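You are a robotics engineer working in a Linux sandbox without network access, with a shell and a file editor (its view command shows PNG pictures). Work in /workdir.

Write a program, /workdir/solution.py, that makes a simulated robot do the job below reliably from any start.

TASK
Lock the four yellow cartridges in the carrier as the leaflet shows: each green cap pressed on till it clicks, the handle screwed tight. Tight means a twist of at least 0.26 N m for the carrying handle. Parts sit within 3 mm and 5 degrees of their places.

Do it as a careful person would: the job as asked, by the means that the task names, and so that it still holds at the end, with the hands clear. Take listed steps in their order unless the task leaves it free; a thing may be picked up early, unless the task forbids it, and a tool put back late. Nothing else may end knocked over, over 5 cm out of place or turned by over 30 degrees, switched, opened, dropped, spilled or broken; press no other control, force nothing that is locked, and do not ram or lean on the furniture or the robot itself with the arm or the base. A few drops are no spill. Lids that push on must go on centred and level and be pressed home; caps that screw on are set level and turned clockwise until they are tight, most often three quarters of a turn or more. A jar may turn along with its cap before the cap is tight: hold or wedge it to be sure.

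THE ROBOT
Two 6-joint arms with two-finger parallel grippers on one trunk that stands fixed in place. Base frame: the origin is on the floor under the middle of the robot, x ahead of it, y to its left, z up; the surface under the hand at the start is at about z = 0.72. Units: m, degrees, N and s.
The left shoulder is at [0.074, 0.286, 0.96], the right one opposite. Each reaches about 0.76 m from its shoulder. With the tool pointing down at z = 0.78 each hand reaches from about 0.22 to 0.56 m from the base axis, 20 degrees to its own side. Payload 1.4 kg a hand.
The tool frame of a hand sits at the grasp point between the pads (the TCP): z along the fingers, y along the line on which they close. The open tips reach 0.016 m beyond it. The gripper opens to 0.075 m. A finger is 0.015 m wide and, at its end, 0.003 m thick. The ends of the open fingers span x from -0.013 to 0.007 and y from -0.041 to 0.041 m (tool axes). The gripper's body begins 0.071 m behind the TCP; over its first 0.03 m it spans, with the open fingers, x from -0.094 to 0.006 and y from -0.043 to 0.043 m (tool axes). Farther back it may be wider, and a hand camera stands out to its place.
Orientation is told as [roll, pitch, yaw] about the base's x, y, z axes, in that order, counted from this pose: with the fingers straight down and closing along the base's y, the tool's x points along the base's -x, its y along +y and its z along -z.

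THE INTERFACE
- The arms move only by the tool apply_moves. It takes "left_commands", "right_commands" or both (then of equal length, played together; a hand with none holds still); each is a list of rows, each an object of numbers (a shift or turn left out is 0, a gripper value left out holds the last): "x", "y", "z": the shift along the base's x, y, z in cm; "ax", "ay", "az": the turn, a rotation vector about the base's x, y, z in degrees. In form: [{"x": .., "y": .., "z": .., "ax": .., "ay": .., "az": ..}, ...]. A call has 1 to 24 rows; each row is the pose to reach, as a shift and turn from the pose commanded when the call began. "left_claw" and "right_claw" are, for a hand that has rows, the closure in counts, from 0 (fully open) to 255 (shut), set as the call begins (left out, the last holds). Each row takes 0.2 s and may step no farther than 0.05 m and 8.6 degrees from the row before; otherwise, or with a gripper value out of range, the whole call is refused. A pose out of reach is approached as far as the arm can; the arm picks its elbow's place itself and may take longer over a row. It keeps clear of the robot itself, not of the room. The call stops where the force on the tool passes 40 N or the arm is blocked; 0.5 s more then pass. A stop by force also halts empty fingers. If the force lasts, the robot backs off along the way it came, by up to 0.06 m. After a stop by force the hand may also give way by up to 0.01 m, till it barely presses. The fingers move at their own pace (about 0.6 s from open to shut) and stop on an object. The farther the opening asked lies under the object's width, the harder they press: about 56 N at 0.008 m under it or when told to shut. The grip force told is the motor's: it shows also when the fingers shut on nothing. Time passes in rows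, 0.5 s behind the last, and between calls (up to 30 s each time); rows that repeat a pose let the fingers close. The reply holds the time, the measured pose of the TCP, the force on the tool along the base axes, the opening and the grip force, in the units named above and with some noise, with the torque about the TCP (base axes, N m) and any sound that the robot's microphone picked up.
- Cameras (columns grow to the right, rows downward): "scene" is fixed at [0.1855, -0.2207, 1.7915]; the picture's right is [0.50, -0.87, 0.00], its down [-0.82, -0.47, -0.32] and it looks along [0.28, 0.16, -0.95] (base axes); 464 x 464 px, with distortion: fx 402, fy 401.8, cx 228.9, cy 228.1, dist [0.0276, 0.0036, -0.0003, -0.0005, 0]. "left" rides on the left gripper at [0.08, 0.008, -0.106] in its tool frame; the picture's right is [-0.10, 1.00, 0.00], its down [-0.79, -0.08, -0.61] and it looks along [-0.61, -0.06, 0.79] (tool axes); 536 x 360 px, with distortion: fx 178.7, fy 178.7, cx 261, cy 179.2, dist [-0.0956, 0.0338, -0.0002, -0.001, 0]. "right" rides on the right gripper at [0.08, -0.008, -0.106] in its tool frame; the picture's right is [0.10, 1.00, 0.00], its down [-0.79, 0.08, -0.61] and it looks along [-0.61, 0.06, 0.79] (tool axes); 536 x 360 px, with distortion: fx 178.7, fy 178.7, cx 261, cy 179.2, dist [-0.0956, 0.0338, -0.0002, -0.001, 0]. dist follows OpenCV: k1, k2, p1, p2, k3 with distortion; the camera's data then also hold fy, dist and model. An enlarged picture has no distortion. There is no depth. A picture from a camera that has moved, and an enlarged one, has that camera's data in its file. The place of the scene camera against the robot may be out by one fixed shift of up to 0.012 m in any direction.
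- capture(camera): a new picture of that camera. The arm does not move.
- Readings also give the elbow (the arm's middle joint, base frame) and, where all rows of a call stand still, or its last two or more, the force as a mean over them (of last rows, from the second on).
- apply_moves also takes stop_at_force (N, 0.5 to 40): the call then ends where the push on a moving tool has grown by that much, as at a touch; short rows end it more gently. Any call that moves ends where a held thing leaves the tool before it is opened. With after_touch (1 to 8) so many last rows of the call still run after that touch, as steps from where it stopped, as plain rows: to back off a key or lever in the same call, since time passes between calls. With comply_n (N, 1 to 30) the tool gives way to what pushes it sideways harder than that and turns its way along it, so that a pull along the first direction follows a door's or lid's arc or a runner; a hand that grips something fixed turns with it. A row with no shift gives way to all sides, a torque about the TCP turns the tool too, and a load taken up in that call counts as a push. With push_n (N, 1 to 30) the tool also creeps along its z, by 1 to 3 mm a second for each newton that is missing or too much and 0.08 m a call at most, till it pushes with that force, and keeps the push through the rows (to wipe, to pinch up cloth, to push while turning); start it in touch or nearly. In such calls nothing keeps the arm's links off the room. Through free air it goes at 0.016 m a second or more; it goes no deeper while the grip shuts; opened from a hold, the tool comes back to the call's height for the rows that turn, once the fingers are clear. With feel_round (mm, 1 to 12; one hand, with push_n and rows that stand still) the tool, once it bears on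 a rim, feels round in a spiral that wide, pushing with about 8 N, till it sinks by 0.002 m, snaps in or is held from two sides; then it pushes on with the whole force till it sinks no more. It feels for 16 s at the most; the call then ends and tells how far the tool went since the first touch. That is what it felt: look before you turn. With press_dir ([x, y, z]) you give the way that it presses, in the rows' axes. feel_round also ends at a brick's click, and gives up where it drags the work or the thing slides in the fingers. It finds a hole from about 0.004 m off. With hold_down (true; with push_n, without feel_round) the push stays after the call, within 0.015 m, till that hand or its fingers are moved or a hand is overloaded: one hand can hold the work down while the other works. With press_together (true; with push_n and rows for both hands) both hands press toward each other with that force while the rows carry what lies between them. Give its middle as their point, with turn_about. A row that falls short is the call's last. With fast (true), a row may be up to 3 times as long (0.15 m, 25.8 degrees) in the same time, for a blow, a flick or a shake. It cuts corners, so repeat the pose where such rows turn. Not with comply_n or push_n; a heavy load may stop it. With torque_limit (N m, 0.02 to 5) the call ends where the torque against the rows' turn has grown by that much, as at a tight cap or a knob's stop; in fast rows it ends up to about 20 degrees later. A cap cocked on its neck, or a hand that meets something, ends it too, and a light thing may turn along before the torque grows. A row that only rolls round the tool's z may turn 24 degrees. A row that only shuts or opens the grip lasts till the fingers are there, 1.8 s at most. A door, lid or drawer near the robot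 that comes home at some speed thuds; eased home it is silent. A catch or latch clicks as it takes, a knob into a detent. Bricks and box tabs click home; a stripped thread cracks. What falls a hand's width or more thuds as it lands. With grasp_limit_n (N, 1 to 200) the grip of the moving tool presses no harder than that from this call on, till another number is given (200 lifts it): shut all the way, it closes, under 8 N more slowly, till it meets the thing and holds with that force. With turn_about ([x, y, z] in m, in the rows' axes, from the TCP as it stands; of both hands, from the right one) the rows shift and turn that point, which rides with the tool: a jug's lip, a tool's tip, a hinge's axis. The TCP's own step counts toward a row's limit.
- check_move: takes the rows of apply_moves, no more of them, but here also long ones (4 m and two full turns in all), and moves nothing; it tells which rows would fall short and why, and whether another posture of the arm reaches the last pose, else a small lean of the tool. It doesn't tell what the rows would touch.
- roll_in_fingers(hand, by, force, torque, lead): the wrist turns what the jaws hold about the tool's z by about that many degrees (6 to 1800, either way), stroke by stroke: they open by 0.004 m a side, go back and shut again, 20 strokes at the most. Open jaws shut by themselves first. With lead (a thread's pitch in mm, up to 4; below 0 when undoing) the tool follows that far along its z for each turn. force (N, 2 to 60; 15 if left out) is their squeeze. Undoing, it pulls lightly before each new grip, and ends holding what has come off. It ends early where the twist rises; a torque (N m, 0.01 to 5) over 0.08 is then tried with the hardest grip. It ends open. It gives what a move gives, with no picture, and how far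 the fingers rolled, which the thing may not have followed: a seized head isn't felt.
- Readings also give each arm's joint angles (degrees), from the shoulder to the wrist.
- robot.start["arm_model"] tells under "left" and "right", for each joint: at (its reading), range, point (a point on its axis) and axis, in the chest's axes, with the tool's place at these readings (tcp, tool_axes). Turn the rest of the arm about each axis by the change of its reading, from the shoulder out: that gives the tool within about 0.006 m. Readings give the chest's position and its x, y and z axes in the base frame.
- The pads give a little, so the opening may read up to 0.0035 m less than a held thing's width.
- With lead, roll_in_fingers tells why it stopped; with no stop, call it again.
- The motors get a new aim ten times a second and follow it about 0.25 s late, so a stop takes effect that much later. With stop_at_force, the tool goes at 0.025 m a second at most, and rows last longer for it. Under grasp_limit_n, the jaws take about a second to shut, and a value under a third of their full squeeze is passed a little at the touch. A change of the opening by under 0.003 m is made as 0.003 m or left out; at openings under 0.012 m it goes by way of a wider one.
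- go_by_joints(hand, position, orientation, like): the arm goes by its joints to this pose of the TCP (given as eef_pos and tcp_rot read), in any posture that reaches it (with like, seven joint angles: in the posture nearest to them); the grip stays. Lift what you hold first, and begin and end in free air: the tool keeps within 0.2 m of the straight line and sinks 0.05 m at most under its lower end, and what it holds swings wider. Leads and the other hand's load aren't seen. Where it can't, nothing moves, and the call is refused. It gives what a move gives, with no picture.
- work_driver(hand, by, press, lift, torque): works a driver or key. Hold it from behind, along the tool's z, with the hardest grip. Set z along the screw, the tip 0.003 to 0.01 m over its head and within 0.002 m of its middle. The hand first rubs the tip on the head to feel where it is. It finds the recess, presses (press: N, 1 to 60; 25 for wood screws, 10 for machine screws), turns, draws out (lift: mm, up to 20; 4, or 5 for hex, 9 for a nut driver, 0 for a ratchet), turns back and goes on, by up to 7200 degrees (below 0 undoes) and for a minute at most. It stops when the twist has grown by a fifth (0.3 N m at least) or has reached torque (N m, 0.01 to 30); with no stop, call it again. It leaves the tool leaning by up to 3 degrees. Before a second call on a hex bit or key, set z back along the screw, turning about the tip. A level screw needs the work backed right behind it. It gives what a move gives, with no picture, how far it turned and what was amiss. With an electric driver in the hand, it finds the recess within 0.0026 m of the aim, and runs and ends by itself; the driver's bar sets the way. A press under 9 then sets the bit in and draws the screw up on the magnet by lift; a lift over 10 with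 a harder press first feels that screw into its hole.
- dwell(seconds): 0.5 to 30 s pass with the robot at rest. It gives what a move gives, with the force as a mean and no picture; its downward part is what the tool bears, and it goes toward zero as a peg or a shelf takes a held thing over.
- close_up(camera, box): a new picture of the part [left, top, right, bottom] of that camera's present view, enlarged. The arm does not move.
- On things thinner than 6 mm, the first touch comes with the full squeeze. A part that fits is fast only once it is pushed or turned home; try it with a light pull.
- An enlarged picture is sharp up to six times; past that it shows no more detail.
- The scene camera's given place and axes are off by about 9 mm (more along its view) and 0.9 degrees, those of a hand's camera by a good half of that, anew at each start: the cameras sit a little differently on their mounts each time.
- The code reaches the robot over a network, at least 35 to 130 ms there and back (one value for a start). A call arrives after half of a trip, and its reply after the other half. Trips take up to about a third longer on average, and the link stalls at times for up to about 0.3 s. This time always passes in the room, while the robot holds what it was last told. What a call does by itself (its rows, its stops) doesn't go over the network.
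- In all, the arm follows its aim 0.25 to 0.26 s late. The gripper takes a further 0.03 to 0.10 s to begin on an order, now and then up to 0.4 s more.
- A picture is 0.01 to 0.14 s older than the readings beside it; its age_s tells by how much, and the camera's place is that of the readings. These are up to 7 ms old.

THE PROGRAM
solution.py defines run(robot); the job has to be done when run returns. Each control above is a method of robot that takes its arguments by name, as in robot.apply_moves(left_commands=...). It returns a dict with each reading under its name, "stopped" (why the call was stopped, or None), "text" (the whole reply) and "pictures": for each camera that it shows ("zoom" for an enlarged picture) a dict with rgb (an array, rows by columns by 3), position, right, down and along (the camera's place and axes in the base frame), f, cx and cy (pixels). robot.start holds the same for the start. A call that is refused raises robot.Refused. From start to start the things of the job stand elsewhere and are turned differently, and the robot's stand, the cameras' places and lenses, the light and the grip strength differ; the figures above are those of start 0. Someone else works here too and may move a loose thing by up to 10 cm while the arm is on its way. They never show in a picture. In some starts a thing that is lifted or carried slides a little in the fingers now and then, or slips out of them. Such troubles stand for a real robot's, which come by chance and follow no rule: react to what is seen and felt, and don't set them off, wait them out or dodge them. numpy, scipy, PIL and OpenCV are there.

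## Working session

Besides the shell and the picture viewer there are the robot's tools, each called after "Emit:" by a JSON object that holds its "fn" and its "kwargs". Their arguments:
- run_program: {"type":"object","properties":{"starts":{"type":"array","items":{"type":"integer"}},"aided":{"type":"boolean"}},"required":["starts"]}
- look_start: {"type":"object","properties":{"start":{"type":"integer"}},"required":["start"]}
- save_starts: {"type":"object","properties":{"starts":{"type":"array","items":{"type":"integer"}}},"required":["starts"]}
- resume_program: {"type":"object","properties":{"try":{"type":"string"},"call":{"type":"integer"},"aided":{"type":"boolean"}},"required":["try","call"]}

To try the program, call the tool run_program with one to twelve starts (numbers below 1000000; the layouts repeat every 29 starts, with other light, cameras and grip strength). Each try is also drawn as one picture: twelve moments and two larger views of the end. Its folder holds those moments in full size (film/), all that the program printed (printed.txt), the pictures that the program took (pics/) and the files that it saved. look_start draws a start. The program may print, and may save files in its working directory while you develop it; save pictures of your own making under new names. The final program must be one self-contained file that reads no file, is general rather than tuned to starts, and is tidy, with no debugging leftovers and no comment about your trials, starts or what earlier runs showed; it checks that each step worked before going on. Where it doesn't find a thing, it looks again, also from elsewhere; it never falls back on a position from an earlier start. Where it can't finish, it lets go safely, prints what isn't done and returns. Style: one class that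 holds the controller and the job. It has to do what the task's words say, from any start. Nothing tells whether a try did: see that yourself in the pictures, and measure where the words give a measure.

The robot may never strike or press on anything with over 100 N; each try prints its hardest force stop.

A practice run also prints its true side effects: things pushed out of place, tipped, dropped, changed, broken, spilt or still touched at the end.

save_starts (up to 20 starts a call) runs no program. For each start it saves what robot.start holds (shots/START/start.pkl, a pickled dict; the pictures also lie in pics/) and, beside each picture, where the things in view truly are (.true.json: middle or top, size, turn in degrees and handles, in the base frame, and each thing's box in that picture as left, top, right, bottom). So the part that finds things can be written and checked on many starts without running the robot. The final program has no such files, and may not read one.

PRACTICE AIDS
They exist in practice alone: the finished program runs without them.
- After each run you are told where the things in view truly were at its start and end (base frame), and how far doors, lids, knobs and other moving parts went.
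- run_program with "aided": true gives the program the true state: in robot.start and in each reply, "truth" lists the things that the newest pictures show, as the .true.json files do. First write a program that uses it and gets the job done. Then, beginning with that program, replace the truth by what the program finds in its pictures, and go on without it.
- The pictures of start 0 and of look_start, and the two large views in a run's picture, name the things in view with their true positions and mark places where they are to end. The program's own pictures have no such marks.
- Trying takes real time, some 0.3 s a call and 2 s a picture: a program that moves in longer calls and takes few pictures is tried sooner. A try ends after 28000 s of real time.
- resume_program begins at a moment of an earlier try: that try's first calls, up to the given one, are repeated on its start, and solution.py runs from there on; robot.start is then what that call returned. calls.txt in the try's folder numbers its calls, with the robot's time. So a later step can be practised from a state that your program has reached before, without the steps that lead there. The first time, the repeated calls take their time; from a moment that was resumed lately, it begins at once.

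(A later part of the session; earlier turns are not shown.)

```bash
cd /workdir/my; ls; wc -l src/*; cat src/10_head* src/20_parts*
```

```text
__pycache__
a.png
b.png
ba.py
build.py
c.png
cams.py
cams5.pkl
cams8.pkl
colours.pkl
dev.py
dim.json
dim2.json
dims.py
dry.py
e1.py
e2.py
e3.py
e4.py
e5.py
err.py
err2.py
job.py
kin0.py
lg.py
lib.py
mo.py
mont.py
ortho.py
pick_survey.py
relook.py
run_all.py
sfm.py
sl.sh
sm.sh
src
src_v1
src_v2
src_v3
src_v4
sub.py
t_bias.py
t_bias2.py
t_cap.py
t_col.py
t_col2.py
t_crop.py
t_find.py
t_h.py
t_h2.py
t_leaf.py
t_plan.py
t_plat.py
t_plat2.py
t_plat3.py
t_r2.py
t_r3.py
t_route.py
t_stiff.py
t_stroke.py
t_w2.py
t_w3.py
t_w4.py
t_w5.py
t_why.py
t_wire.py
vis.py
x_body.py
x_yoke.py
  185 src/10_head.py
  158 src/20_parts.py
  239 src/30_vision.py
  228 src/40_core.py
  168 src/50_find.py
  199 src/60_move.py
  336 src/70_hands.py
  324 src/80_job.py
 1837 total
"""Lock four gas cartridges in their carrier: cartridges, yoke plate, stem caps, carrying handle.

The hand cameras match the outlines of the parts. One Kalman filter takes these matches and
keeps both the poses of the parts and the errors of the arms, so that all moves are planned in
true poses. Lengths are in metres and angles in radians; tables of dimensions are in millimetres.
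"""
from functools import lru_cache
from itertools import islice, product
from types import SimpleNamespace as Record

import cv2
import numpy as np
from numpy.linalg import inv, norm
from scipy.spatial import ConvexHull
from scipy.spatial.distance import cdist
from scipy.spatial.transform import Rotation

MM = 1e-3
DEG = np.pi / 180
X, Y, Z = range(3)
EYE = np.eye(4)
UP = np.array([0.0, 0.0, 1.0])


# ---------------------------------------------------------------- poses

def frame(place, axes=np.eye(3)):
    """Pose matrix; this and the other pose helpers also take stacks."""
    place = np.asarray(place, float)
    pose = np.zeros(np.broadcast_shapes(place.shape[:-1], axes.shape[:-2]) + (4, 4))
    pose[..., :3, :3], pose[..., :3, 3], pose[..., 3, 3] = axes, place, 1
    return pose


def shift(x=0.0, y=0.0, z=0.0):
    return frame(np.stack(np.broadcast_arrays(x, y, z), -1))


def turn(axis, angle):
    pose = np.zeros(np.shape(angle) + (4, 4)) + EYE
    a, b = (axis + 1) % 3, (axis + 2) % 3
    pose[..., a, a] = pose[..., b, b] = np.cos(angle)
    pose[..., b, a], pose[..., a, b] = np.sin(angle), -np.sin(angle)
    return pose


def twist(step):
    """Pose for a step given as rotation vector and shift."""
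    return frame(step[..., 3:], Rotation.from_rotvec(step[..., :3]).as_matrix())


def untwist(pose):
    return np.concatenate([Rotation.from_matrix(pose[..., :3, :3]).as_rotvec(), pose[..., :3, 3]], -1)


def adjoint(pose):
    """Matrix that rewrites a small step of this frame as a step of its parent frame."""
    axes = pose[:3, :3]
    return np.block([[axes, 0 * axes], [np.cross(pose[:3, 3], axes.T).T, axes]])


def apply(pose, points):
    return points @ np.swapaxes(pose[..., :3, :3], -1, -2) + pose[..., None, :3, 3]


def between(start, end, shares):
    """Poses on the straight way from start to end."""
    return start @ twist(np.multiply.outer(shares, untwist(inv(start) @ end)))


def lean(pose):
    """Angle between the z axis of a pose and the vertical."""
    return np.arccos(np.clip(pose[..., 2, 2], -1, 1))


def heading(pose):
    return np.arctan2(pose[..., 1, 0], pose[..., 0, 0])


def pointing(yaw, tilt):
    """Tool axes with the fingers tilted from straight down toward the heading yaw."""
    return turn(Z, yaw) @ turn(Y, np.pi - tilt)


def bearing(tool):
    """The heading toward which the fingers are tilted."""
    return np.arctan2(-tool[0, 1], tool[1, 1])


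def ramp(value, low, high):
    return np.clip((value - low) / (high - low), 0, 1)


# ---------------------------------------------------------------- the arms

SIDES = {"left": 1, "right": -1}
JOINTS = [((0, 0, 0), Z), ((0.02, 0, 0), Y), ((0, 0, 0.264), Y),
          ((0.245, 0, 0.06), Y), ((0.074, 0, 0), Z), ((0, 0, 0), X)]
FLANGE = shift(0.1663, 0, -0.044) @ turn(Y, 90 * DEG)
JOINT_LOW = np.array([-110, -70, -54, -84, -82, -113]) * DEG
JOINT_HIGH = np.array([110, 112, 80, 84, 82, 113]) * DEG
JOINT_LEVERS = np.array([0.45, 0.45, 0.4, 0.25, 0.2, 0.12])
LINK_MASSES = [(1, (0, 0, 0.13), 1.47), (2, (0.12, 0, 0.054), 0.98), (3, (0.05, 0, 0), 0.47),
               (4, (0, 0, 0), 0.4), (6, (-0.044, 0, -0.09), 0.6)]
JOINT_STIFFNESS = np.array([80, 80, 80, 10, 10, 10])
MOST_LAG = 1.2 * DEG  # what friction can hold a joint back by; more means that the hand is touching something
FULL_OPENING = 75 * MM
PARKED = np.array([0, -20, 10, 75, 0, 0]) * DEG
OUTLOOKS = np.array([[-35, 15, -5, 70, 30, 30], [-55, 0, 20, 60, 40, 105], [-5, 20, -15, 75, 15, 90],
                     [-35, 20, -10, 60, -45, 10], [-25, 35, -30, 75, -40, -100]]) * DEG  # for the left arm

# What is unknown about an arm: joint offsets, joint softness (per N m), the seats of the
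# shoulder and of the camera, and a small wander of the tool that fades as the arm moves.
OFFSETS, SOFTNESS, SHOULDER, MOUNT, WANDER = (slice(i, i + 6) for i in range(0, 30, 6))
ERROR_MEAN = np.r_[np.zeros(6), np.array([0, 0.04, 0.07, 0.25, 0.7, 0.7]) * DEG, np.zeros(18)]
ERROR_SPREAD = np.r_[np.array([0.3, 1, 1, 2.5, 2.5, 2.5, 0.01, 0.03, 0.04, 0.2, 0.4, 0.4]) * DEG,
                     np.repeat([0.3 * DEG, 7 * MM, 0.45 * DEG, 4 * MM, 0.15 * DEG, 0.6 * MM], 3)]


def link_poses(joints):
    """Poses of the six links and the tool in the shoulder's frame."""
    pose, poses = EYE, []
    for i, (offset, axis) in enumerate(JOINTS):
        pose = pose @ frame(offset) @ turn(axis, joints[..., i])
        poses.append(pose)
    return np.stack(poses + [pose @ FLANGE], -3)


def joints_for(tool):
    """Joint angles that put the tool at a pose in the shoulder's frame; a straight elbow if too far."""
    wrist = tool @ inv(FLANGE)
    swing = np.arctan2(wrist[..., 1, 3], wrist[..., 0, 3])
    wrist = turn(Z, -swing) @ wrist
    pitch = np.arctan2(-wrist[..., 2, 0], wrist[..., 0, 0])
    out = wrist[..., 0, 3] - 0.02 - 0.074 * np.cos(pitch)
    up = wrist[..., 2, 3] + 0.074 * np.sin(pitch)
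    upper, fore, span = 0.264, np.hypot(0.245, 0.06), np.hypot(out, up)
    rise = np.arctan2(out, up) - np.arccos(np.clip((upper ** 2 + span ** 2 - fore ** 2) / (2 * upper * span), -1, 1))
    dip = np.arctan2(upper * np.cos(rise) - up, out - upper * np.sin(rise)) + np.arctan2(0.06, 0.245)
    return np.stack([swing, rise, dip - rise, pitch - dip, np.arcsin(np.clip(wrist[..., 1, 0], -1, 1)),
                     np.arctan2(-wrist[..., 1, 2], wrist[..., 1, 1])], -1)


def joint_room(joints):
    """Angle by which the joints keep within their ranges."""
    return np.minimum(joints - JOINT_LOW, JOINT_HIGH - joints).min(-1)


def weight_torques(joints, masses):
    """Torques on the joints from masses, each given as link, place on the link and mass."""
    links = link_poses(joints)
    axes = np.stack([links[..., i, :3, axis] for i, (_, axis) in enumerate(JOINTS)], -2)
    torques = 0
    for link, place, mass in masses:
        lever = apply(links[..., link, :, :], np.array([place])) - links[..., :6, :3, 3]
        moment = lever[..., 0] * axes[..., 1] - lever[..., 1] * axes[..., 0]
        torques = torques + 9.81 * mass * moment * (np.arange(6) <= link)
    return torques


@lru_cache(maxsize=64)
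def arm_lumps(side, opening):
    """The convex lumps of an arm, from the shoulder out: each a link and balls (x, y, z, radius) that cover it."""
    finger = []
    for z in (14.5, 10, 5, 0, -6, -13, -21, -30, -40, -52):
        radius = np.interp(z, [-55, -15, 16], [11, 3, 1.5])
        back = np.interp(z - radius, [-60, -40, 16], [-94, -50, -6])
        across = np.linspace(back + radius, 6 - radius, 2 if z > 2 else 3 if z > -25 else 4)
        finger += [(x, opening / MM / 2 + radius, z, radius) for x in across]
    lumps = [(1, [(0, 0, z, 45) for z in (135, 178, 221, 264)]),
             (2, [(x, 0, 60, 38) for x in (20, 75, 130, 185, 245)]),
             (3, [(35, 0, 30, 38), (74, 0, 60, 36), (74, 0, 15, 36)]),
             (6, [(89, 8 * side, -118, 21)] + [(x, 4 * side, -120, 9) for x in (0, 20, 40, 60)]),
             (6, [(-44, 0, z, 31) for z in (-100, -130, -160)]),
             (6, [(x, y, -75, 13) for x in (-84, -64, -44, -24, -4) for y in (-30, -10, 10, 30)]),
             (6, finger), (6, np.multiply(finger, [1, -1, 1, 1]))]
    return [(link, np.array(balls, float) * MM) for link, balls in lumps]


def wrap(balls, pose=EYE):
    """Convex hull of balls: its corners and its planes."""
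    ways = np.array(list(product((-1, 1), repeat=3))) * 0.75
    hull = ConvexHull(apply(pose, (balls[:, None, :3] + (balls[:, None, 3:] + MM) * ways).reshape(-1, 3)))
    return hull.points[hull.vertices], hull.equations


# ---------------------------------------------------------------- the parts

OTHER, BLUE, GREEN, YELLOW, BLACK, STEEL = range(6)
TABLE_TOP, BOARD_TOP = 0.72, 0.735
BOARD_MIDDLE, BOARD_HALF = np.array([-0.02, 0]), np.array([0.165, 0.44])  # seen from the carrier
POCKETS = np.array([[40, -40], [40, 40], [-40, -40], [-40, 40]]) * MM


def lathe(profile, paint, at=EYE, smooth=()):
    """Solid of revolution from (radius, height) corners; the smooth corners show no edge."""
    profile = np.array(profile, float) * MM
    return Record(profile=profile, paint=np.broadcast_to(paint, len(profile) - 1), at=at, smooth=smooth)


def plate(half, corner, thickness, hole=0):
    """Square plate with round corners and perhaps a hole over each pocket."""
    return Record(profile=None, half=half * MM, corner=corner * MM, top=thickness * MM, hole=hole * MM, at=EYE)


def block(half_x, half_y, low, high, corner=0, at=EYE):
    """Obstacle: a box whose upright edges are rounded."""
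    return Record(half=np.array([half_x, half_y, (high - low) / 2]) * MM, corner=corner * MM,
                  at=at @ shift(z=(low + high) / 2 * MM))


def drum(radius, low, high, at=EYE):
    return block(radius, radius, low, high, radius, at)


def block_distance(box, points):
    """Signed distance from a block of points given in its own frame."""
    over = np.abs(points) - box.half
    x, y, z = over[..., 0] + box.corner, over[..., 1] + box.corner, over[..., 2]
    side = np.hypot(np.maximum(x, 0), np.maximum(y, 0)) + np.minimum(np.maximum(x, y), 0) - box.corner
    return np.hypot(np.maximum(side, 0), np.maximum(z, 0)) + np.minimum(np.maximum(side, z), 0)


def block_skin(box):
    """Points spread over the surface of a block."""
    grid = np.array(list(product(*(np.linspace(-1, 1, max(2, int(2 * half / 0.02) + 2)) for half in box.half))))
    points = grid[np.abs(grid).max(1) == 1] * box.half
    core = np.clip(points[:, :2], box.corner - box.half[:2], box.half[:2] - box.corner)
    out = points[:, :2] - core
    points[:, :2] = core + out * np.minimum(1, box.corner / (norm(out, axis=1, keepdims=True) + 1e-9))
    return apply(box.at, points)


def part(name, colour, middle, mass, solids, blocks, rests):
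    """A kind of part; rests are its stable poses over a point of a flat top, the usual one first."""
    return Record(name=name, colour=colour, middle=np.array([0, 0, middle * MM]), mass=mass, solids=solids,
                  blocks=blocks, rests=rests, skin=np.vstack([block_skin(box) for box in blocks]))


def lying(height, tilt, middle):
    return shift(z=height * MM) @ turn(X, tilt * DEG) @ shift(z=-middle * MM)


BAR = shift(z=40.5 * MM) @ turn(Y, 90 * DEG)
CARRIER = part(
    "carrier", BLUE, 20, 0.5,
    [plate(82.3, 30, 7.4), lathe([(9, 7.4), (9, 180), (3.8, 180), (3.8, 216), (0, 216)], STEEL)]
    + [lathe([(38.6, 7.4), (38.6, 28.8), (35.5, 28.8), (33.9, 26.3), (33.9, 7.4)], BLUE, shift(*at), smooth=(2,))
       for at in POCKETS],
    [block(81, 81, 0, 30, 35), drum(9, 0, 180), drum(4.5, 180, 216)], [EYE])
CARTRIDGE = part(
    "cartridge", YELLOW, 85, 0.39,
    [lathe([(0, 0), (33, 0), (33, 3), (32.55, 3), (32.55, 158.6), (33.2, 158.6), (33.2, 163), (29, 165), (24, 173),
            (16, 178), (19.5, 180), (16.5, 182), (5.5, 182), (5.5, 184), (2, 184), (2, 191), (0, 191)],
           [STEEL] * 3 + [YELLOW] + [STEEL] * 12)],
    [drum(33, 0, 166), drum(21, 166, 182), drum(4, 182, 191)], [EYE, lying(33, 90, 85)])
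END_FOR_END = shift(z=80.8 * MM) @ turn(X, np.pi) @ shift(z=-80.8 * MM)  # about the middle of its yellow
VALVE = np.vstack([apply(turn(Z, np.arange(24) * 15 * DEG), np.array([radius, 0, height]) * MM)[:, 0]
                   for radius, height in ((22, 174.5), (19, 181), (15, 182), (11, 182), (7, 182), (3, 184))])
YOKE = part(
    "yoke plate", BLUE, 6, 0.12,
    [plate(75, 14, 4, 24.4), lathe([(14.9, 4), (14.9, 26), (4.5, 26), (4.5, 0)], BLUE)],
    [block(75, 75, 0, 4, 13), drum(15, 4, 26)], [shift(z=10 * MM)])
CAP = part(
    "cap", GREEN, 9, 0.005,
    [lathe([(0, 0), (12.4, 0), (12.4, 1), (10.9, 16.4), (0, 16.4)], GREEN, smooth=(2,))],
    [drum(12.4, 0, 17)], [EYE, lying(16.8, 180, 0), lying(11.7, 95, 8)])
HANDLE = part(
    "handle", BLACK, 25, 0.04,
    [lathe([(0, 0), (16, 0), (16, 14.3), (10.7, 14.3), (10.7, 36), (0, 36)], BLACK),
     lathe([(0, -29), (7.2, -29), (8.7, -27.5), (8.7, 27.5), (7.2, 29), (0, 29)], BLACK, BAR)],
    [drum(16, 0, 14), drum(11, 14, 40), drum(8.5, -29, 29, BAR)], [lying(12.6, 103, 25), EYE])


ASIDES = np.array([radius * turn(Z, angle * DEG)[:2, 0] for radius, angles in
                   ((0, [0]), (1, [180, 60, 300, 120, 240, 0]), (1.8, [150, 210, 90, 270, 30, 330])) for angle in angles])
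YAWS = turn(Z, np.arange(36) * 10 * DEG)


def grasp_at(height, tilt, slide):
    """Pose of a tool that closes along a part's x axis, at a height, with that spot a slide beyond the TCP."""
    return shift(z=height * MM) @ turn(Z, 90 * DEG) @ pointing(0, tilt * DEG) @ shift(z=-slide * MM)


def opening_for(width):
    return min(width + 22 * MM, FULL_OPENING)


def holds(kind, approach, period, choices):
    """Give a part its grasps, each a width, a height, a tilt, a slide and a cost. It looks alike every period of YAWS."""
    kind.approach, kind.period = approach * MM, period
    kind.yaws = np.arange(len(YAWS)) % (period if kind is HANDLE else 1) == 0
    kept = []
    for width, *place, cost in choices:
        grasp = grasp_at(*place)
        balls = np.vstack([balls for _, balls in arm_lumps(1, opening_for(width * MM))[3:]])
        balls[:, 1] -= np.where(balls[:, 2] > -0.06, np.sign(balls[:, 1]), 0) * (opening_for(width * MM) - width * MM) / 2
        gaps = np.min([block_distance(box, apply(inv(box.at) @ grasp, balls[:, :3])) for box in kind.blocks], 0)
        if (gaps - balls[:, 3] > np.where(balls[:, 2] > -0.06, -1, 7) * MM).all():
            kept.append((grasp, width * MM, cost))
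    kind.grasps, kind.widths, kind.costs = map(np.array, zip(*kept))


holds(CARTRIDGE, 85, 1, [(65, height, tilt, 0, abs(height - 142) / 60 + min(abs(tilt - 25) / 70, 1) ** 2)
                         for height in (148, 138, 120, 100, 85, 65, 45, 30) for tilt in range(-150, 151, 10)
                         if height > 110 and -50 <= tilt <= 100 or 70 < height < 110 or height < 70 and tilt > 110])
holds(YOKE, 55, 9, [(30, 17, tilt, slide, (tilt / 60) ** 2 + slide / 20) for slide in (5, 8) for tilt in range(-20, 51, 5)])
holds(CAP, 55, 1, [(23, 13, tilt, 11, (tilt / 40) ** 2) for tilt in range(-70, 71, 5)]
      + [(23, 9, tilt, 12, 2) for tilt in range(-175, 181, 5) if abs(tilt) > 35])
holds(HANDLE, 60, 18, [(width, height, tilt, slide, (tilt / 90) ** 2 + slide / 10)
                       for width, height, slide in ((58, 40.5, 7), (58, 40.5, 12), (58, 40.5, 14), (32, 7, 10))
                       for tilt in range(-170, 171, 10)])



def seats(kind, places, height, hover, entry, entered, play, pecks, cant=0):
    """Give a part its seats on the carrier, and the heights over them: to hover, of first touch and once it is in.

    It goes in within some play, and is tried so many times between looks. With a cant it is put in
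    leaning outward, so that its rim finds the hole.
    """
    kind.seats = [shift(*place, height * MM) for place in places]
    kind.hover, kind.entry, kind.entered, kind.play = np.array([hover, entry, entered, play]) * MM
    kind.pecks, kind.cant = pecks, cant * DEG


seats(CARTRIDGE, POCKETS, 7.4, 40, 26, 18.5, 1.2, 2, cant=5)
seats(YOKE, [(0, 0)], 180, 48, 37, 28, 0.6, 20)
seats(CAP, POCKETS, 189, 24, 11, 6, 1.2, 5)
seats(HANDLE, [(0, 0)], 211, 17, 5, 2.5, 0.6, 14)
SPOTS = np.array(list(product(np.linspace(-5, 5, 41), repeat=2))) * MM
NUDGES = np.array([[-1.5, 0], [2, 0], [-4, 0], [0, 2.5], [0, -2.5]]) * MM  # outward and sideways
LIFT = shift(z=0.03)
SURROUNDINGS = [block(1000, 1000, -100, -15), block(*BOARD_HALF / MM, -15, 0),  # table and board
                block(8, 87, 0, 12, at=shift(-0.019, -0.335)), block(8, 87, 0, 12, at=shift(0.119, -0.335)),  # rails
                block(600, 50, 0, 2000, at=shift(y=-0.545)),  # wall
                block(100, 270, -20, 290, at=shift(0.185, -0.22) @ turn(Y, 20 * DEG) @ shift(0.1))]  # leaflet, amply
PLATFORM = np.zeros((0, 3)), np.array([[1, 0, 0, -0.165], [0, 0, 1, -0.86], [0, 0, -1, 0.83]])  # as a hull
LEAFLET = (CARTRIDGE, YOKE, CAP, HANDLE)
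SMALL = (CAP, HANDLE)  # their outlines tell little unless they are seen from close by
MOST_SETBACKS = 14
THREAD_PITCH, THREAD_LENGTH = 1.25 * MM, 5 * MM
SNUG_TORQUE, TIGHT_TORQUE = 0.35, 0.6  # N m; well over the 0.26 asked for, as the joints' friction blurs them
```

```bash
cd /workdir/my; cat src/30_vision* src/40_core*
```

```text
# ---------------------------------------------------------------- pictures

def likeness(rgb):
    """How much each white-balanced pixel looks like each paint, from 0 to 1."""
    red, green, blue = np.moveaxis(rgb, -1, 0)
    total = red + green + blue + 12
    warm, leafy = (red - blue) / total, (green - (red + blue) / 2) / total
    is_blue = ramp(-warm - leafy, 0.05, 0.2)
    is_green = ramp(leafy - 0.5 * warm, 0.04, 0.2)
    is_yellow = ramp(warm + 3 * leafy, 0.31, 0.5) * ramp(warm, 0.1, 0.25)
    is_grey = ramp(np.abs(warm) + np.abs(leafy), 0.125, 0.065)
    is_black = np.maximum(is_grey * ramp(total, 350, 250), ramp(total, 85, 55))
    return np.stack([0 * total, is_blue, is_green, is_yellow, is_black, is_grey], -1)


def project(view, points):
    """Pixels of points given in the camera's frame; far outside the picture if the lens can't see them."""
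    depth = np.maximum(points[..., 2], 1e-4)
    x, y = points[..., 0] / depth, points[..., 1] / depth
    r2 = np.minimum(x * x + y * y, 9)
    k1, k2, p1, p2, k3 = view.distortion
    gain = 1 + r2 * (k1 + r2 * (k2 + r2 * k3))
    x, y = x * gain + 2 * p1 * x * y + p2 * (r2 + 2 * x * x), y * gain + p1 * (r2 + 2 * y * y) + 2 * p2 * x * y
    return np.clip(np.stack([x, y], -1) * view.focal + view.centre, -9000, 9000)


def sample(image, pixels, border=cv2.BORDER_REPLICATE):
    return cv2.remap(image, pixels.astype(np.float32), None, cv2.INTER_LINEAR, borderMode=border)


def ray_hits(solid, eye, rays):
    """Multiple of each ray at which it first meets a solid (all in the solid's frame), and the paint there."""
    with np.errstate(all="ignore"):
        if solid.profile is None:
            depth = (np.array([0, solid.top]) - eye[2]) / rays[:, 2:]
            spot = np.abs(eye[:2] + depth[..., None] * rays[:, None, :2])
            inside = norm(np.maximum(spot - solid.half + solid.corner, 0), axis=2) < solid.corner
            inside &= (norm(spot - POCKETS[1], axis=2) >= solid.hole) & (depth > 0)
            return np.where(inside, depth, np.inf).min(1), np.full(len(rays), BLUE)
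        (r0, z0), (r1, z1) = solid.profile[:-1].T, solid.profile[1:].T
        flat = z0 == z1
        slope = np.where(flat, 0, (r1 - r0) / (z1 - z0))
        rise, radius = rays[:, 2:], r0 + slope * (eye[2] - z0)
        square, mixed = (rays[:, :2] ** 2).sum(1, keepdims=True), rays[:, :2] @ eye[:2, None]
        a, b = square - (slope * rise) ** 2, mixed - radius * slope * rise
        root = np.sqrt(b * b - a * (eye[:2] @ eye[:2] - radius ** 2))
        depth = np.full(a.shape, np.inf)
        for hit in ((-b - root) / a, (-b + root) / a):
            z = eye[2] + hit * rise
            depth = np.where(((z - z0) * (z - z1) <= 0) & (hit > 0) & (hit < depth), hit, depth)
        hit = (z0 - eye[2]) / rise
        r = np.sqrt(eye[:2] @ eye[:2] + 2 * hit * mixed + hit * hit * square)
        depth = np.where(flat, np.where(((r - r0) * (r - r1) <= 0) & (hit > 0), hit, np.inf), depth)
        return depth.min(1), solid.paint[depth.argmin(1)]


def cast(scene, rays):
    """First hits of rays from the origin in a scene of (pose, part) pairs: depths and paints."""
    depth, paint = np.full(len(rays), np.inf), np.full(len(rays), OTHER)
    ways = rays / norm(rays, axis=1, keepdims=True)
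    for pose, kind in scene:
        middle = apply(pose, kind.skin.mean(0))[0]
        size = norm(kind.skin - kind.skin.mean(0), axis=1).max() + 5 * MM
        near = np.flatnonzero(middle @ middle - (ways @ middle) ** 2 < size ** 2)
        for solid in kind.solids if len(near) else ():
            back = inv(pose @ solid.at)
            hit, colour = ray_hits(solid, back[:3, 3], rays[near] @ back[:3, :3].T)
            paint[near] = np.where(hit < depth[near], colour, paint[near])
            depth[near] = np.minimum(hit, depth[near])
    return depth, paint


def ring(radius, step):
    count = int(np.clip(2 * np.pi * radius / step, 16, 120))
    return turn(Z, (np.arange(count) + 0.5) * 2 * np.pi / count)[:, :3, 0]


def edge_rows(points, along, outward, paint):
    return np.column_stack([*np.broadcast_arrays(points, along, outward), np.broadcast_to(paint, len(points))])


def plate_edges(solid, eye, step):
    """Edges of a plate as seen from eye, in rows of point, direction, outward direction and paint."""
    straight = solid.half - solid.corner
    round_ = ring(solid.corner, step)
    points, normals = [round_ * solid.corner + np.sign(round_) * straight], [round_]
    line = np.linspace(-straight, straight, int(2 * straight / step) + 2)[:, None]
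    for out in turn(Z, np.arange(4) * 90 * DEG)[:, :3, 0]:
        points.append(out * solid.half + line * np.cross(UP, out))
        normals.append(out + 0 * line)
    for pocket in POCKETS if solid.hole else ():
        points.append(ring(solid.hole, step) * solid.hole + [*pocket, 0])
        normals.append(-ring(solid.hole, step))
    points, normals = np.vstack(points), np.vstack(normals)
    upper = (((eye - points) * normals).sum(1) > 0) != (eye[2] > solid.top)
    points[:, 2] = upper * solid.top
    return edge_rows(points, np.cross(UP, normals), normals + np.outer(2 * upper - 1, UP), BLUE)


def lathe_edges(solid, eye, step):
    """Edges of a solid of revolution as seen from eye, in the same rows."""
    corners, paint, rows = solid.profile, solid.paint, []
    slopes = np.diff(corners, axis=0) / norm(np.diff(corners, axis=0), axis=1, keepdims=True)
    normals = slopes[:, ::-1] * [1, -1]

    def swept(out, pair):
        return out * pair[..., :1] + UP * pair[..., 1:]

    for i in range(1, len(slopes)):
        out = ring(corners[i, 0], step)
        points, along = swept(out, corners[i]), np.cross(UP, out)
        before, after = swept(out, normals[i - 1]), swept(out, normals[i])
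        see_before, see_after = (((eye - points) * normal).sum(1) > 0 for normal in (before, after))
        convex = normals[i - 1] @ slopes[i] < 0
        if convex:
            rim = edge_rows(points, along, before + after, np.where(see_before, paint[i - 1], paint[i]))
            rows.append(rim[see_before != see_after])
        if paint[i - 1] != paint[i]:
            k, way, seen = (i, -1, see_after) if paint[i - 1] == STEEL else (i - 1, 1, see_before)
            border = edge_rows(points, along, way * swept(out, slopes[k]), paint[k])
            rows.append(border[see_before & see_after if convex else seen])
        elif convex and i not in solid.smooth and paint[i] != STEEL:
            rows.append(edge_rows(points, along, before, paint[i])[see_before & see_after])
    for i in np.flatnonzero(normals[:, 0] > 0.2):
        cosine = normals[i] @ (corners[i] - [0, eye[2]]) / (normals[i, 0] * norm(eye[:2]) + 1e-12)
        count = round(norm(corners[i + 1] - corners[i]) / step)
        line = corners[i] + np.outer(np.arange(count) + 0.5, corners[i + 1] - corners[i]) / max(count, 1)
        for way in (1, -1) if abs(cosine) < 1 else ():
            out = turn(Z, np.arctan2(eye[1], eye[0]) + way * np.arccos(cosine))[:3, 0]
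            rows.append(edge_rows(swept(out, line), swept(out, slopes[i]), swept(out, normals[i]), paint[i]))
    return np.vstack(rows)


def visible_edges(view, pose, kind, scene, hulls):
    """Points on the edges that a part should show, with their pixels and outward normals.

    The part's pose, the scene and the hulls of the robot are given in the camera's frame.
    """
    step = 6 * max(norm(apply(pose, kind.middle)), 0.08) / view.focal[0]
    rows = []
    for solid in kind.solids:
        edges = (plate_edges if solid.profile is None else lathe_edges)(solid, inv(pose @ solid.at)[:3, 3], step)
        edges[:, :9] = (edges[:, :9].reshape(-1, 3) @ solid.at[:3, :3].T).reshape(-1, 9)
        edges[:, :3] += solid.at[:3, 3]
        rows.append(edges)
    rows = np.vstack(rows)
    pixels = project(view, apply(pose, rows[:, :3]))
    rows = rows[((pixels > 4) & (pixels < np.array(view.image.shape[1::-1]) - 5)).all(1)]
    points, paint = apply(pose, rows[:, :3]), rows[:, 9].astype(int)
    pixels, distance = project(view, points), norm(points, axis=1)
    along, outward = (project(view, points + 1e-4 * rows[:, i:i + 3] @ pose[:3, :3].T) - pixels for i in (3, 6))
    normals = along[:, ::-1] * [1, -1] / (norm(along, axis=1, keepdims=True) + 1e-12)
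    normals *= np.where((normals * outward).sum(1, keepdims=True) < 0, -1, 1)
    aside = np.c_[normals, 0 * distance] * points[:, 2:] / view.focal[0] * 1.5
    depth, met = (found.reshape(2, -1) for found in cast(scene, np.vstack([points + aside, points - aside])))
    keep = depth[0] * distance > distance - 5 * MM - 2 * norm(aside, axis=1)
    keep &= (depth[1] * distance > distance - 60 * MM) & (met[1] == paint)
    keep &= (met[0] != paint) | (paint == BLUE) | (paint == GREEN)
    for _, planes in hulls:
        toward = (points + aside) @ planes[:, :3].T + 1e-12
        crossing = -planes[:, 3] / toward
        enter, leave = np.where(toward < 0, crossing, 0).max(1), np.where(toward > 0, crossing, np.inf).min(1)
        keep &= (enter > leave) | ((enter > 1) & (paint < BLACK))
    return Record(points=rows[keep, :3], pixels=pixels[keep], normals=normals[keep], paint=paint[keep],
                  inner=(met[0] == paint)[keep])


def seek_edges(view, edges, reach):
    """For each edge point, the offset along its normal of the best edge in the picture, and its strength."""
    steps = np.arange(-int(reach) - 4, int(reach) + 5)
    line = edges.pixels[:, None] + steps[:, None] * edges.normals[:, None]
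    along = edges.normals[:, None, ::-1] * [1, -1]
    colours = sum(sample(view.image, line + aside * along) for aside in (-1.5, 0, 1.5)) / 3
    change = norm(colours[:, 4:-2] - colours[:, 2:-4], axis=2)
    contrast = change / (colours[:, 3:-3].mean(2) + 20)
    like = np.take_along_axis(likeness(colours), edges.paint[:, None, None], 2)[..., 0]
    fits = np.where(edges.inner[:, None], like[:, :-6] * like[:, 6:], np.clip(like[:, :-6] - like[:, 6:], 0, 1))
    light = colours.sum(2) + 12
    dusky = ramp(np.ptp(colours, axis=2) / light, 0.2, 0.12) * ramp(light, 300, 200) * (edges.paint == BLACK)[:, None]
    fits = np.maximum(fits, dusky[:, :-6] * ramp(light[:, 6:] / light[:, :-6], 1.2, 1.7))
    peak = np.pad((change[:, 1:-1] >= change[:, 2:]) & (change[:, 1:-1] > change[:, :-2]), ((0, 0), (1, 1)))
    strength, steps = ramp(contrast, 0, 0.12) * fits * peak, steps[3:-3]
    score = strength * (0.3 + 0.7 * ramp(contrast, 0, 0.5)) * np.exp(-(steps / reach) ** 2)
    row, best = np.arange(len(score)), score.argmax(1).clip(1, len(steps) - 2)
    low, mid, high = (change[row, best + i] for i in (-1, 0, 1))
    return steps[best] + np.clip(0.5 * (low - high) / (low - 2 * mid + high - 1e-6), -0.5, 0.5), strength[row, best]


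def slide_edges(view, edges, colour, reach):
    """Shift in pixels that lays the whole outline best over a patch of its colour."""
    outer = ~edges.inner & (edges.paint == colour)
    pixels, normals = edges.pixels[outer], edges.normals[outer]
    if not len(pixels):
        return np.zeros(2)
    shifts = np.array(list(product(np.linspace(-reach, reach, 25), repeat=2)))
    like, band = np.ascontiguousarray(view.like[..., colour]), max(2, reach / 12)
    score = sum(way * sample(like, pixels - way * band * normals + shifts[:, None]).mean(1) for way in (1, -1))
    return shifts[(score - 0.05 * (shifts ** 2).sum(1) / reach ** 2).argmax()]


def edge_slopes(view, pose, edges):
    """Pixels by which the edge points move outward with a step of the part, and with its seeming swell."""
    points = apply(pose, edges.points)
    moved = project(view, points[:, None] + 1e-5 * pose[:3, :3].T) - project(view, points)[:, None]
    slope = (moved * edges.normals[:, None]).sum(2) / 1e-5
    swell = np.hypot(0.3, 0.2 * MM * norm(slope, axis=1)) * ~edges.inner
    return np.c_[np.cross(edges.points, slope), slope, swell]


def edge_information(pose, slopes, offsets, weights):
    """What edge offsets tell of a part's pose, allowing for swell and for flaws of the model."""
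    sight = inv(pose)[:3, 3]
    flaws = np.diag(np.repeat([0.15 * DEG, 0.2 * MM], 3) ** 2)
    flaws[3:, 3:] += np.outer(sight, sight) * 0.004 ** 2
    nuisance = np.c_[slopes[:, :6] @ np.linalg.cholesky(flaws), slopes[:, 6]]
    both = np.c_[nuisance, slopes[:, :6], offsets]
    gram = both.T @ (both * weights[:, None])
    gram = gram[7:, 7:] - gram[7:, :7] @ np.linalg.solve(gram[:7, :7] + np.eye(7), gram[:7, 7:])
    return gram[:6, :6], gram[:6, 6]


CELL = 3 * MM
TABLE_CELLS = np.stack(np.meshgrid(np.arange(0.13, 0.86, CELL), np.arange(-0.54, 0.62, CELL), indexing="ij"), -1)


def footprints(kind, rest):
    """Headings of a part at rest, each with a filter that answers to its patch on a map of the table."""
    reach = int(norm(apply(rest, kind.skin)[:, :2], axis=1).max() / CELL) + 6
    cells = np.stack(np.meshgrid(*[np.arange(-reach, reach + 1) * CELL] * 2, indexing="ij"), -1)
    rays = np.c_[cells.reshape(-1, 2), np.full(cells.size // 2, -9.0)]
    level = lean(rest) % np.pi < DEG
    span = 360 if not level else 1 if kind.solids[0].profile is not None else 90
    for angle in (np.arange(0, span, 10) - 40) * DEG:
        paint = cast([(shift(z=-9.0) @ turn(Z, angle) @ rest, kind)], rays)[1].reshape(cells.shape[:2])
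        inside = (paint != OTHER if level else paint == kind.colour).astype(np.uint8)
        around = cv2.dilate(inside, np.ones((9, 9))) - cv2.dilate(inside, np.ones((3, 3)))
        yield angle, (inside / inside.sum() - 0.7 * around / around.sum()).astype(np.float32)


# ---------------------------------------------------------------- the job

class CarrierJob:
    """The controller of both arms and the job that it does."""

    def __init__(self, robot):
        self.robot, self.random = robot, np.random.default_rng(0)
        self.arms = []
        for i, (name, side) in enumerate(SIDES.items()):
            shoulder = shift(*robot.start["chest position"]) @ shift(0.06, 0.3 * side)
            self.arms.append(Record(name=name, side=side, slots=slice(30 * i, 30 * i + 30), shoulder=shoulder,
                                    errors=ERROR_MEAN.copy(), load=(6, UP, 0), aim=None, lag=0, held=None,
                                    width=0, origin=None, white=np.ones(3), view=None))
        self.covariance = np.diag(np.tile(ERROR_SPREAD, 2) ** 2)
        self.things, self.lost, self.tried = [], [], []
        for kind in [CARRIER] + [CARTRIDGE] * 4 + [YOKE] + [CAP] * 4 + [HANDLE]:
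            count = len(self.covariance)
            self.covariance = np.pad(self.covariance, (0, 6))
            self.lost.append(Record(slots=slice(count, count + 6), kind=kind, pose=EYE, on=None,
                                    seat=None, match=None, shown=0, told=False, zone=[]))
        self.carrier, self.board = self.lost[0], None
        self.clicked, self.screwed, self.tight = False, 0, False
        self.body = [block(300, 440, 805, 860, at=shift(-0.135)), block(300, 440, 0, 805, at=shift(-0.17)),
                     drum(50, 860, 1800, shift(-0.1)), *(drum(50, -100, 20, arm.shoulder) for arm in self.arms)]
        self.furniture = [block(400, 700, 0, 950, at=shift(0.6))]
        self.read(robot.start)
        for arm in self.arms:
            arm.aim = arm.reading

    # ------------------------------------------------------------ where arms and things truly are

    def read(self, reply):
        """Take the readings of a reply."""
        self.reply = reply
        self.clicked |= any(sound in (reply.get("heard") or "") for sound in ("snap", "click"))
        for arm in self.arms:
            axes = Rotation.from_euler("xyz", reply[arm.name + "_tcp_rot"], degrees=True).as_matrix()
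            arm.reading = frame(reply[arm.name + "_eef_pos"], axes) @ pointing(0, 0)
            joints = joints_for(inv(arm.shoulder) @ arm.reading)
            if arm.aim is not None:
                self.fade_wander(arm, np.abs(joints - arm.joints) @ JOINT_LEVERS)
            arm.joints, arm.opening = joints, reply[arm.name + "_width"]

    def fade_wander(self, arm, travel):
        kept, slots = np.exp(-travel / 0.2), np.arange(arm.slots.start, arm.slots.stop)[WANDER]
        arm.errors[WANDER] *= kept
        self.covariance[slots] *= kept
        self.covariance[:, slots] *= kept
        self.covariance[slots, slots] += (1 - kept ** 2) * ERROR_SPREAD[WANDER] ** 2

    def true_joints(self, arm):
        sag = arm.errors[SOFTNESS] * weight_torques(arm.joints, LINK_MASSES + [arm.load])
        return arm.joints + arm.errors[OFFSETS] + sag

    def true_links(self, arm, joints):
        links = arm.shoulder @ twist(arm.errors[SHOULDER]) @ link_poses(joints)
        links[..., 6, :, :] = links[..., 6, :, :] @ twist(arm.errors[WANDER])
        return links

    def tool(self, arm):
        return self.true_links(arm, self.true_joints(arm))[6]

    def solve(self, arm, tool):
        """True joint angles for true poses of the tool."""
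        return joints_for(inv(arm.shoulder @ twist(arm.errors[SHOULDER])) @ tool @ inv(twist(arm.errors[WANDER])))

    def tool_with_slopes(self, arm, joints, load, mount=None):
        """True pose of the tool, or of the camera on its mount, and how it changes with the unknowns."""
        errors = arm.errors + np.vstack([np.zeros(30), 1e-6 * np.eye(30)])
        joints = joints + errors[:, OFFSETS] + errors[:, SOFTNESS] * weight_torques(joints, LINK_MASSES + [load])
        poses = arm.shoulder @ twist(errors[:, SHOULDER]) @ link_poses(joints)[:, 6] @ twist(errors[:, WANDER])
        if mount is not None:
            poses = poses @ mount @ twist(errors[:, MOUNT])
        slopes = np.zeros((6, len(self.covariance)))
        slopes[:, arm.slots] = untwist(inv(poses[0]) @ poses[1:]).T / 1e-6
        return poses[0], slopes

    def pose_with_slopes(self, thing):
        """True pose of a thing, which may ride on an arm or on the carrier, and its slopes."""
        if thing.on is None:
            under, slopes = EYE, np.zeros((6, len(self.covariance)))
        elif thing.on in self.arms:
            under, slopes = self.tool_with_slopes(thing.on, thing.on.joints, thing.on.load)
        else:
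            under, slopes = self.pose_with_slopes(thing.on)
        slopes = adjoint(inv(thing.pose)) @ slopes
        slopes[:, thing.slots] += np.eye(6)
        return under @ thing.pose, slopes

    def pose(self, thing):
        if thing.on in self.arms:
            return self.tool(thing.on) @ thing.pose
        return thing.pose if thing.on is None else self.pose(thing.on) @ thing.pose

    def middle(self, thing):
        return apply(self.pose(thing), thing.kind.middle)[0]

    def believe(self, thing, on, pose, turns, shifts, pivot=None):
        """Start afresh with a thing's pose on its support, with spreads (degrees, mm) along the support's axes."""
        thing.on, thing.pose = on, pose
        self.covariance[thing.slots] = self.covariance[:, thing.slots] = 0
        self.doubt(thing, turns, shifts, pivot)

    def doubt(self, thing, turns, shifts, pivot=None):
        pivot = apply(thing.pose, thing.kind.middle)[0] if pivot is None else pivot
        spread = adjoint(inv(thing.pose) @ frame(pivot)) * np.r_[np.multiply(turns, DEG), np.multiply(shifts, MM)]
        self.covariance[thing.slots, thing.slots] += spread @ spread.T

    def correct(self, step):
        for arm in self.arms:
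            arm.errors = arm.errors + step[arm.slots]
        for thing in self.things:
            thing.pose = thing.pose @ twist(step[thing.slots])

    # ------------------------------------------------------------ looking

    def balls(self, arm, joints=None, opening=None):
        """Middles and radii of the balls that cover an arm."""
        links = self.true_links(arm, self.true_joints(arm) if joints is None else joints)
        lumps = arm_lumps(arm.side, arm.opening if opening is None else opening)
        middles = np.concatenate([apply(links[..., link, :, :], balls[:, :3]) for link, balls in lumps], -2)
        return middles, np.concatenate([balls[:, 3] for _, balls in lumps])

    def other(self, arm):
        return self.arms[arm is self.arms[0]]

    def camera(self, view):
        return self.tool_with_slopes(view.arm, view.joints, view.load, view.mount)

    def picture(self, arm, box=None):
        """A new view of a hand camera, whole or enlarged."""
        if box is None:
            shot = self.robot.capture(camera=arm.name)["pictures"][arm.name]
        else:
            shot = self.robot.close_up(camera=arm.name, box=[int(edge) for edge in box])["pictures"]["zoom"]
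        axes = Rotation.from_matrix(np.c_[shot["right"], shot["down"], shot["along"]]).as_matrix()
        image = cv2.GaussianBlur(np.asarray(shot["rgb"] / arm.white, np.float32), (0, 0), 0.8)
        other = self.other(arm)
        links = self.true_links(other, self.true_joints(other))
        view = Record(arm=arm, joints=arm.joints, load=arm.load, image=image, like=likeness(image),
                      mount=inv(arm.reading) @ frame(shot["position"], axes),
                      focal=np.array([shot["f"], shot.get("fy") or shot["f"]]),
                      centre=np.array([shot["cx"], shot["cy"]]),
                      distortion=np.zeros(5) if shot.get("dist") is None else shot["dist"],
                      hand=[wrap(balls) for _, balls in arm_lumps(arm.side, arm.opening)[-4:]],
                      beside=[wrap(balls, links[link]) for link, balls in arm_lumps(other.side, other.opening)]
                      + [PLATFORM])
        arm.view = view if box is None else arm.view
        return view

    def balance_white(self, view):
        """Take the camera's colour cast from the grey fingers."""
        mask = np.zeros(view.image.shape[:2], np.uint8)
        for corners, _ in self.robot_in(view, EYE)[2:4]:
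            cv2.fillConvexPoly(mask, cv2.convexHull(project(view, corners).astype(np.int32)), 1)
        grey = view.image[cv2.erode(mask, np.ones((25, 25))) > 0] + 0.1
        view.arm.white = view.arm.white * np.median(grey / grey.mean(1, keepdims=True), 0)

    def robot_in(self, view, camera):
        """The hulls of the robot that may hide things in a view, in the camera's frame."""
        mount = view.mount @ twist(view.arm.errors[MOUNT])
        return [(apply(inv(eye), corners), planes @ eye)
                for eye, hulls in ((mount, view.hand), (camera, view.beside)) for corners, planes in hulls]

    def sightings(self, view, things):
        """For each of the things in a view: its pose seen from the camera, the slopes of that, its edges."""
        camera, camera_slopes = self.camera(view)
        scene = [(inv(camera) @ self.pose(thing), thing.kind) for thing in self.things]
        hulls, found = self.robot_in(view, camera), []
        for thing in things:
            pose, slopes = self.pose_with_slopes(thing)
            pose = inv(camera) @ pose
            edges = visible_edges(view, pose, thing.kind, scene, hulls)
            if len(edges.points) >= 8:
                found.append(Record(thing=thing, pose=pose, edges=edges, edge_slopes=edge_slopes(view, pose, edges),
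                                    slopes=slopes - adjoint(inv(pose)) @ camera_slopes))
        return found

    def measure(self, view, sighting, stage):
        """Seek the edges of a sighting, from stage to stage in a narrower band."""
        edges, outward = sighting.edges, sighting.edge_slopes[:, :6] @ sighting.slopes
        spread = np.sqrt(((outward @ self.covariance) * outward).sum(1).mean())
        sighting.finest = 2.5 + 0.6 * MM * np.median(norm(sighting.edge_slopes[:, 3:6], axis=1))
        sighting.reach = max(sighting.finest, min(3 * spread + 1, 45) * 0.55 ** stage)
        if stage == 0 and sighting.reach > 8:
            sighting.offsets = edges.normals @ slide_edges(view, edges, sighting.thing.kind.colour, sighting.reach)
            sighting.strength = np.full(len(edges.points), 0.5)
        else:
            sighting.offsets, sighting.strength = seek_edges(view, edges, sighting.reach)
        sighting.misses = sighting.offsets

    def absorb(self, view, things):
        """Iterated Kalman update from a view. Leaves in each thing the share of its outline that matched."""
        count = len(self.covariance)
        moved, last = np.zeros(count), False
        for thing in things:
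            thing.match = None
        for stage in range(9):
            sightings = self.sightings(view, things)
            for seen in sightings:
                self.measure(view, seen, stage)
                if last:
                    hits = (seen.strength > 0.25) & (np.abs(seen.offsets) < 0.55 * seen.finest)
                    outer = ~seen.edges.inner * np.where(seen.edges.paint == STEEL, 0.3, 1)
                    seen.thing.match = hits @ outer / outer.sum() if outer.sum() > 6 else None
                    seen.thing.shown = outer.sum()
            if last:
                sightings = [seen for seen in sightings if (seen.thing.match or 0) > 0.45]
            for softness in (1, 0.6, 0.45):
                information, pull = np.zeros((count, count)), np.zeros(count)
                for seen in sightings:
                    weights = seen.strength / (1 + (seen.misses / (softness * seen.reach)) ** 2) ** 2
                    weights = weights * np.where(seen.edges.paint == STEEL, 0.3, 1) * (3 / seen.reach) ** 2
                    square, line = edge_information(seen.pose, seen.edge_slopes, seen.offsets, weights)
                    information += seen.slopes.T @ square @ seen.slopes
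                    pull += seen.slopes.T @ line
                gain = np.linalg.solve(np.eye(count) + self.covariance @ information, self.covariance)
                step = gain @ (pull + information @ moved) - moved
                for seen in sightings:
                    seen.misses = seen.offsets - seen.edge_slopes[:, :6] @ seen.slopes @ step
            self.correct(step)
            moved += step
            if last:
                break
            last = stage == 7 or all(seen.reach <= seen.finest for seen in sightings)
        self.covariance = (gain + gain.T) / 2
```

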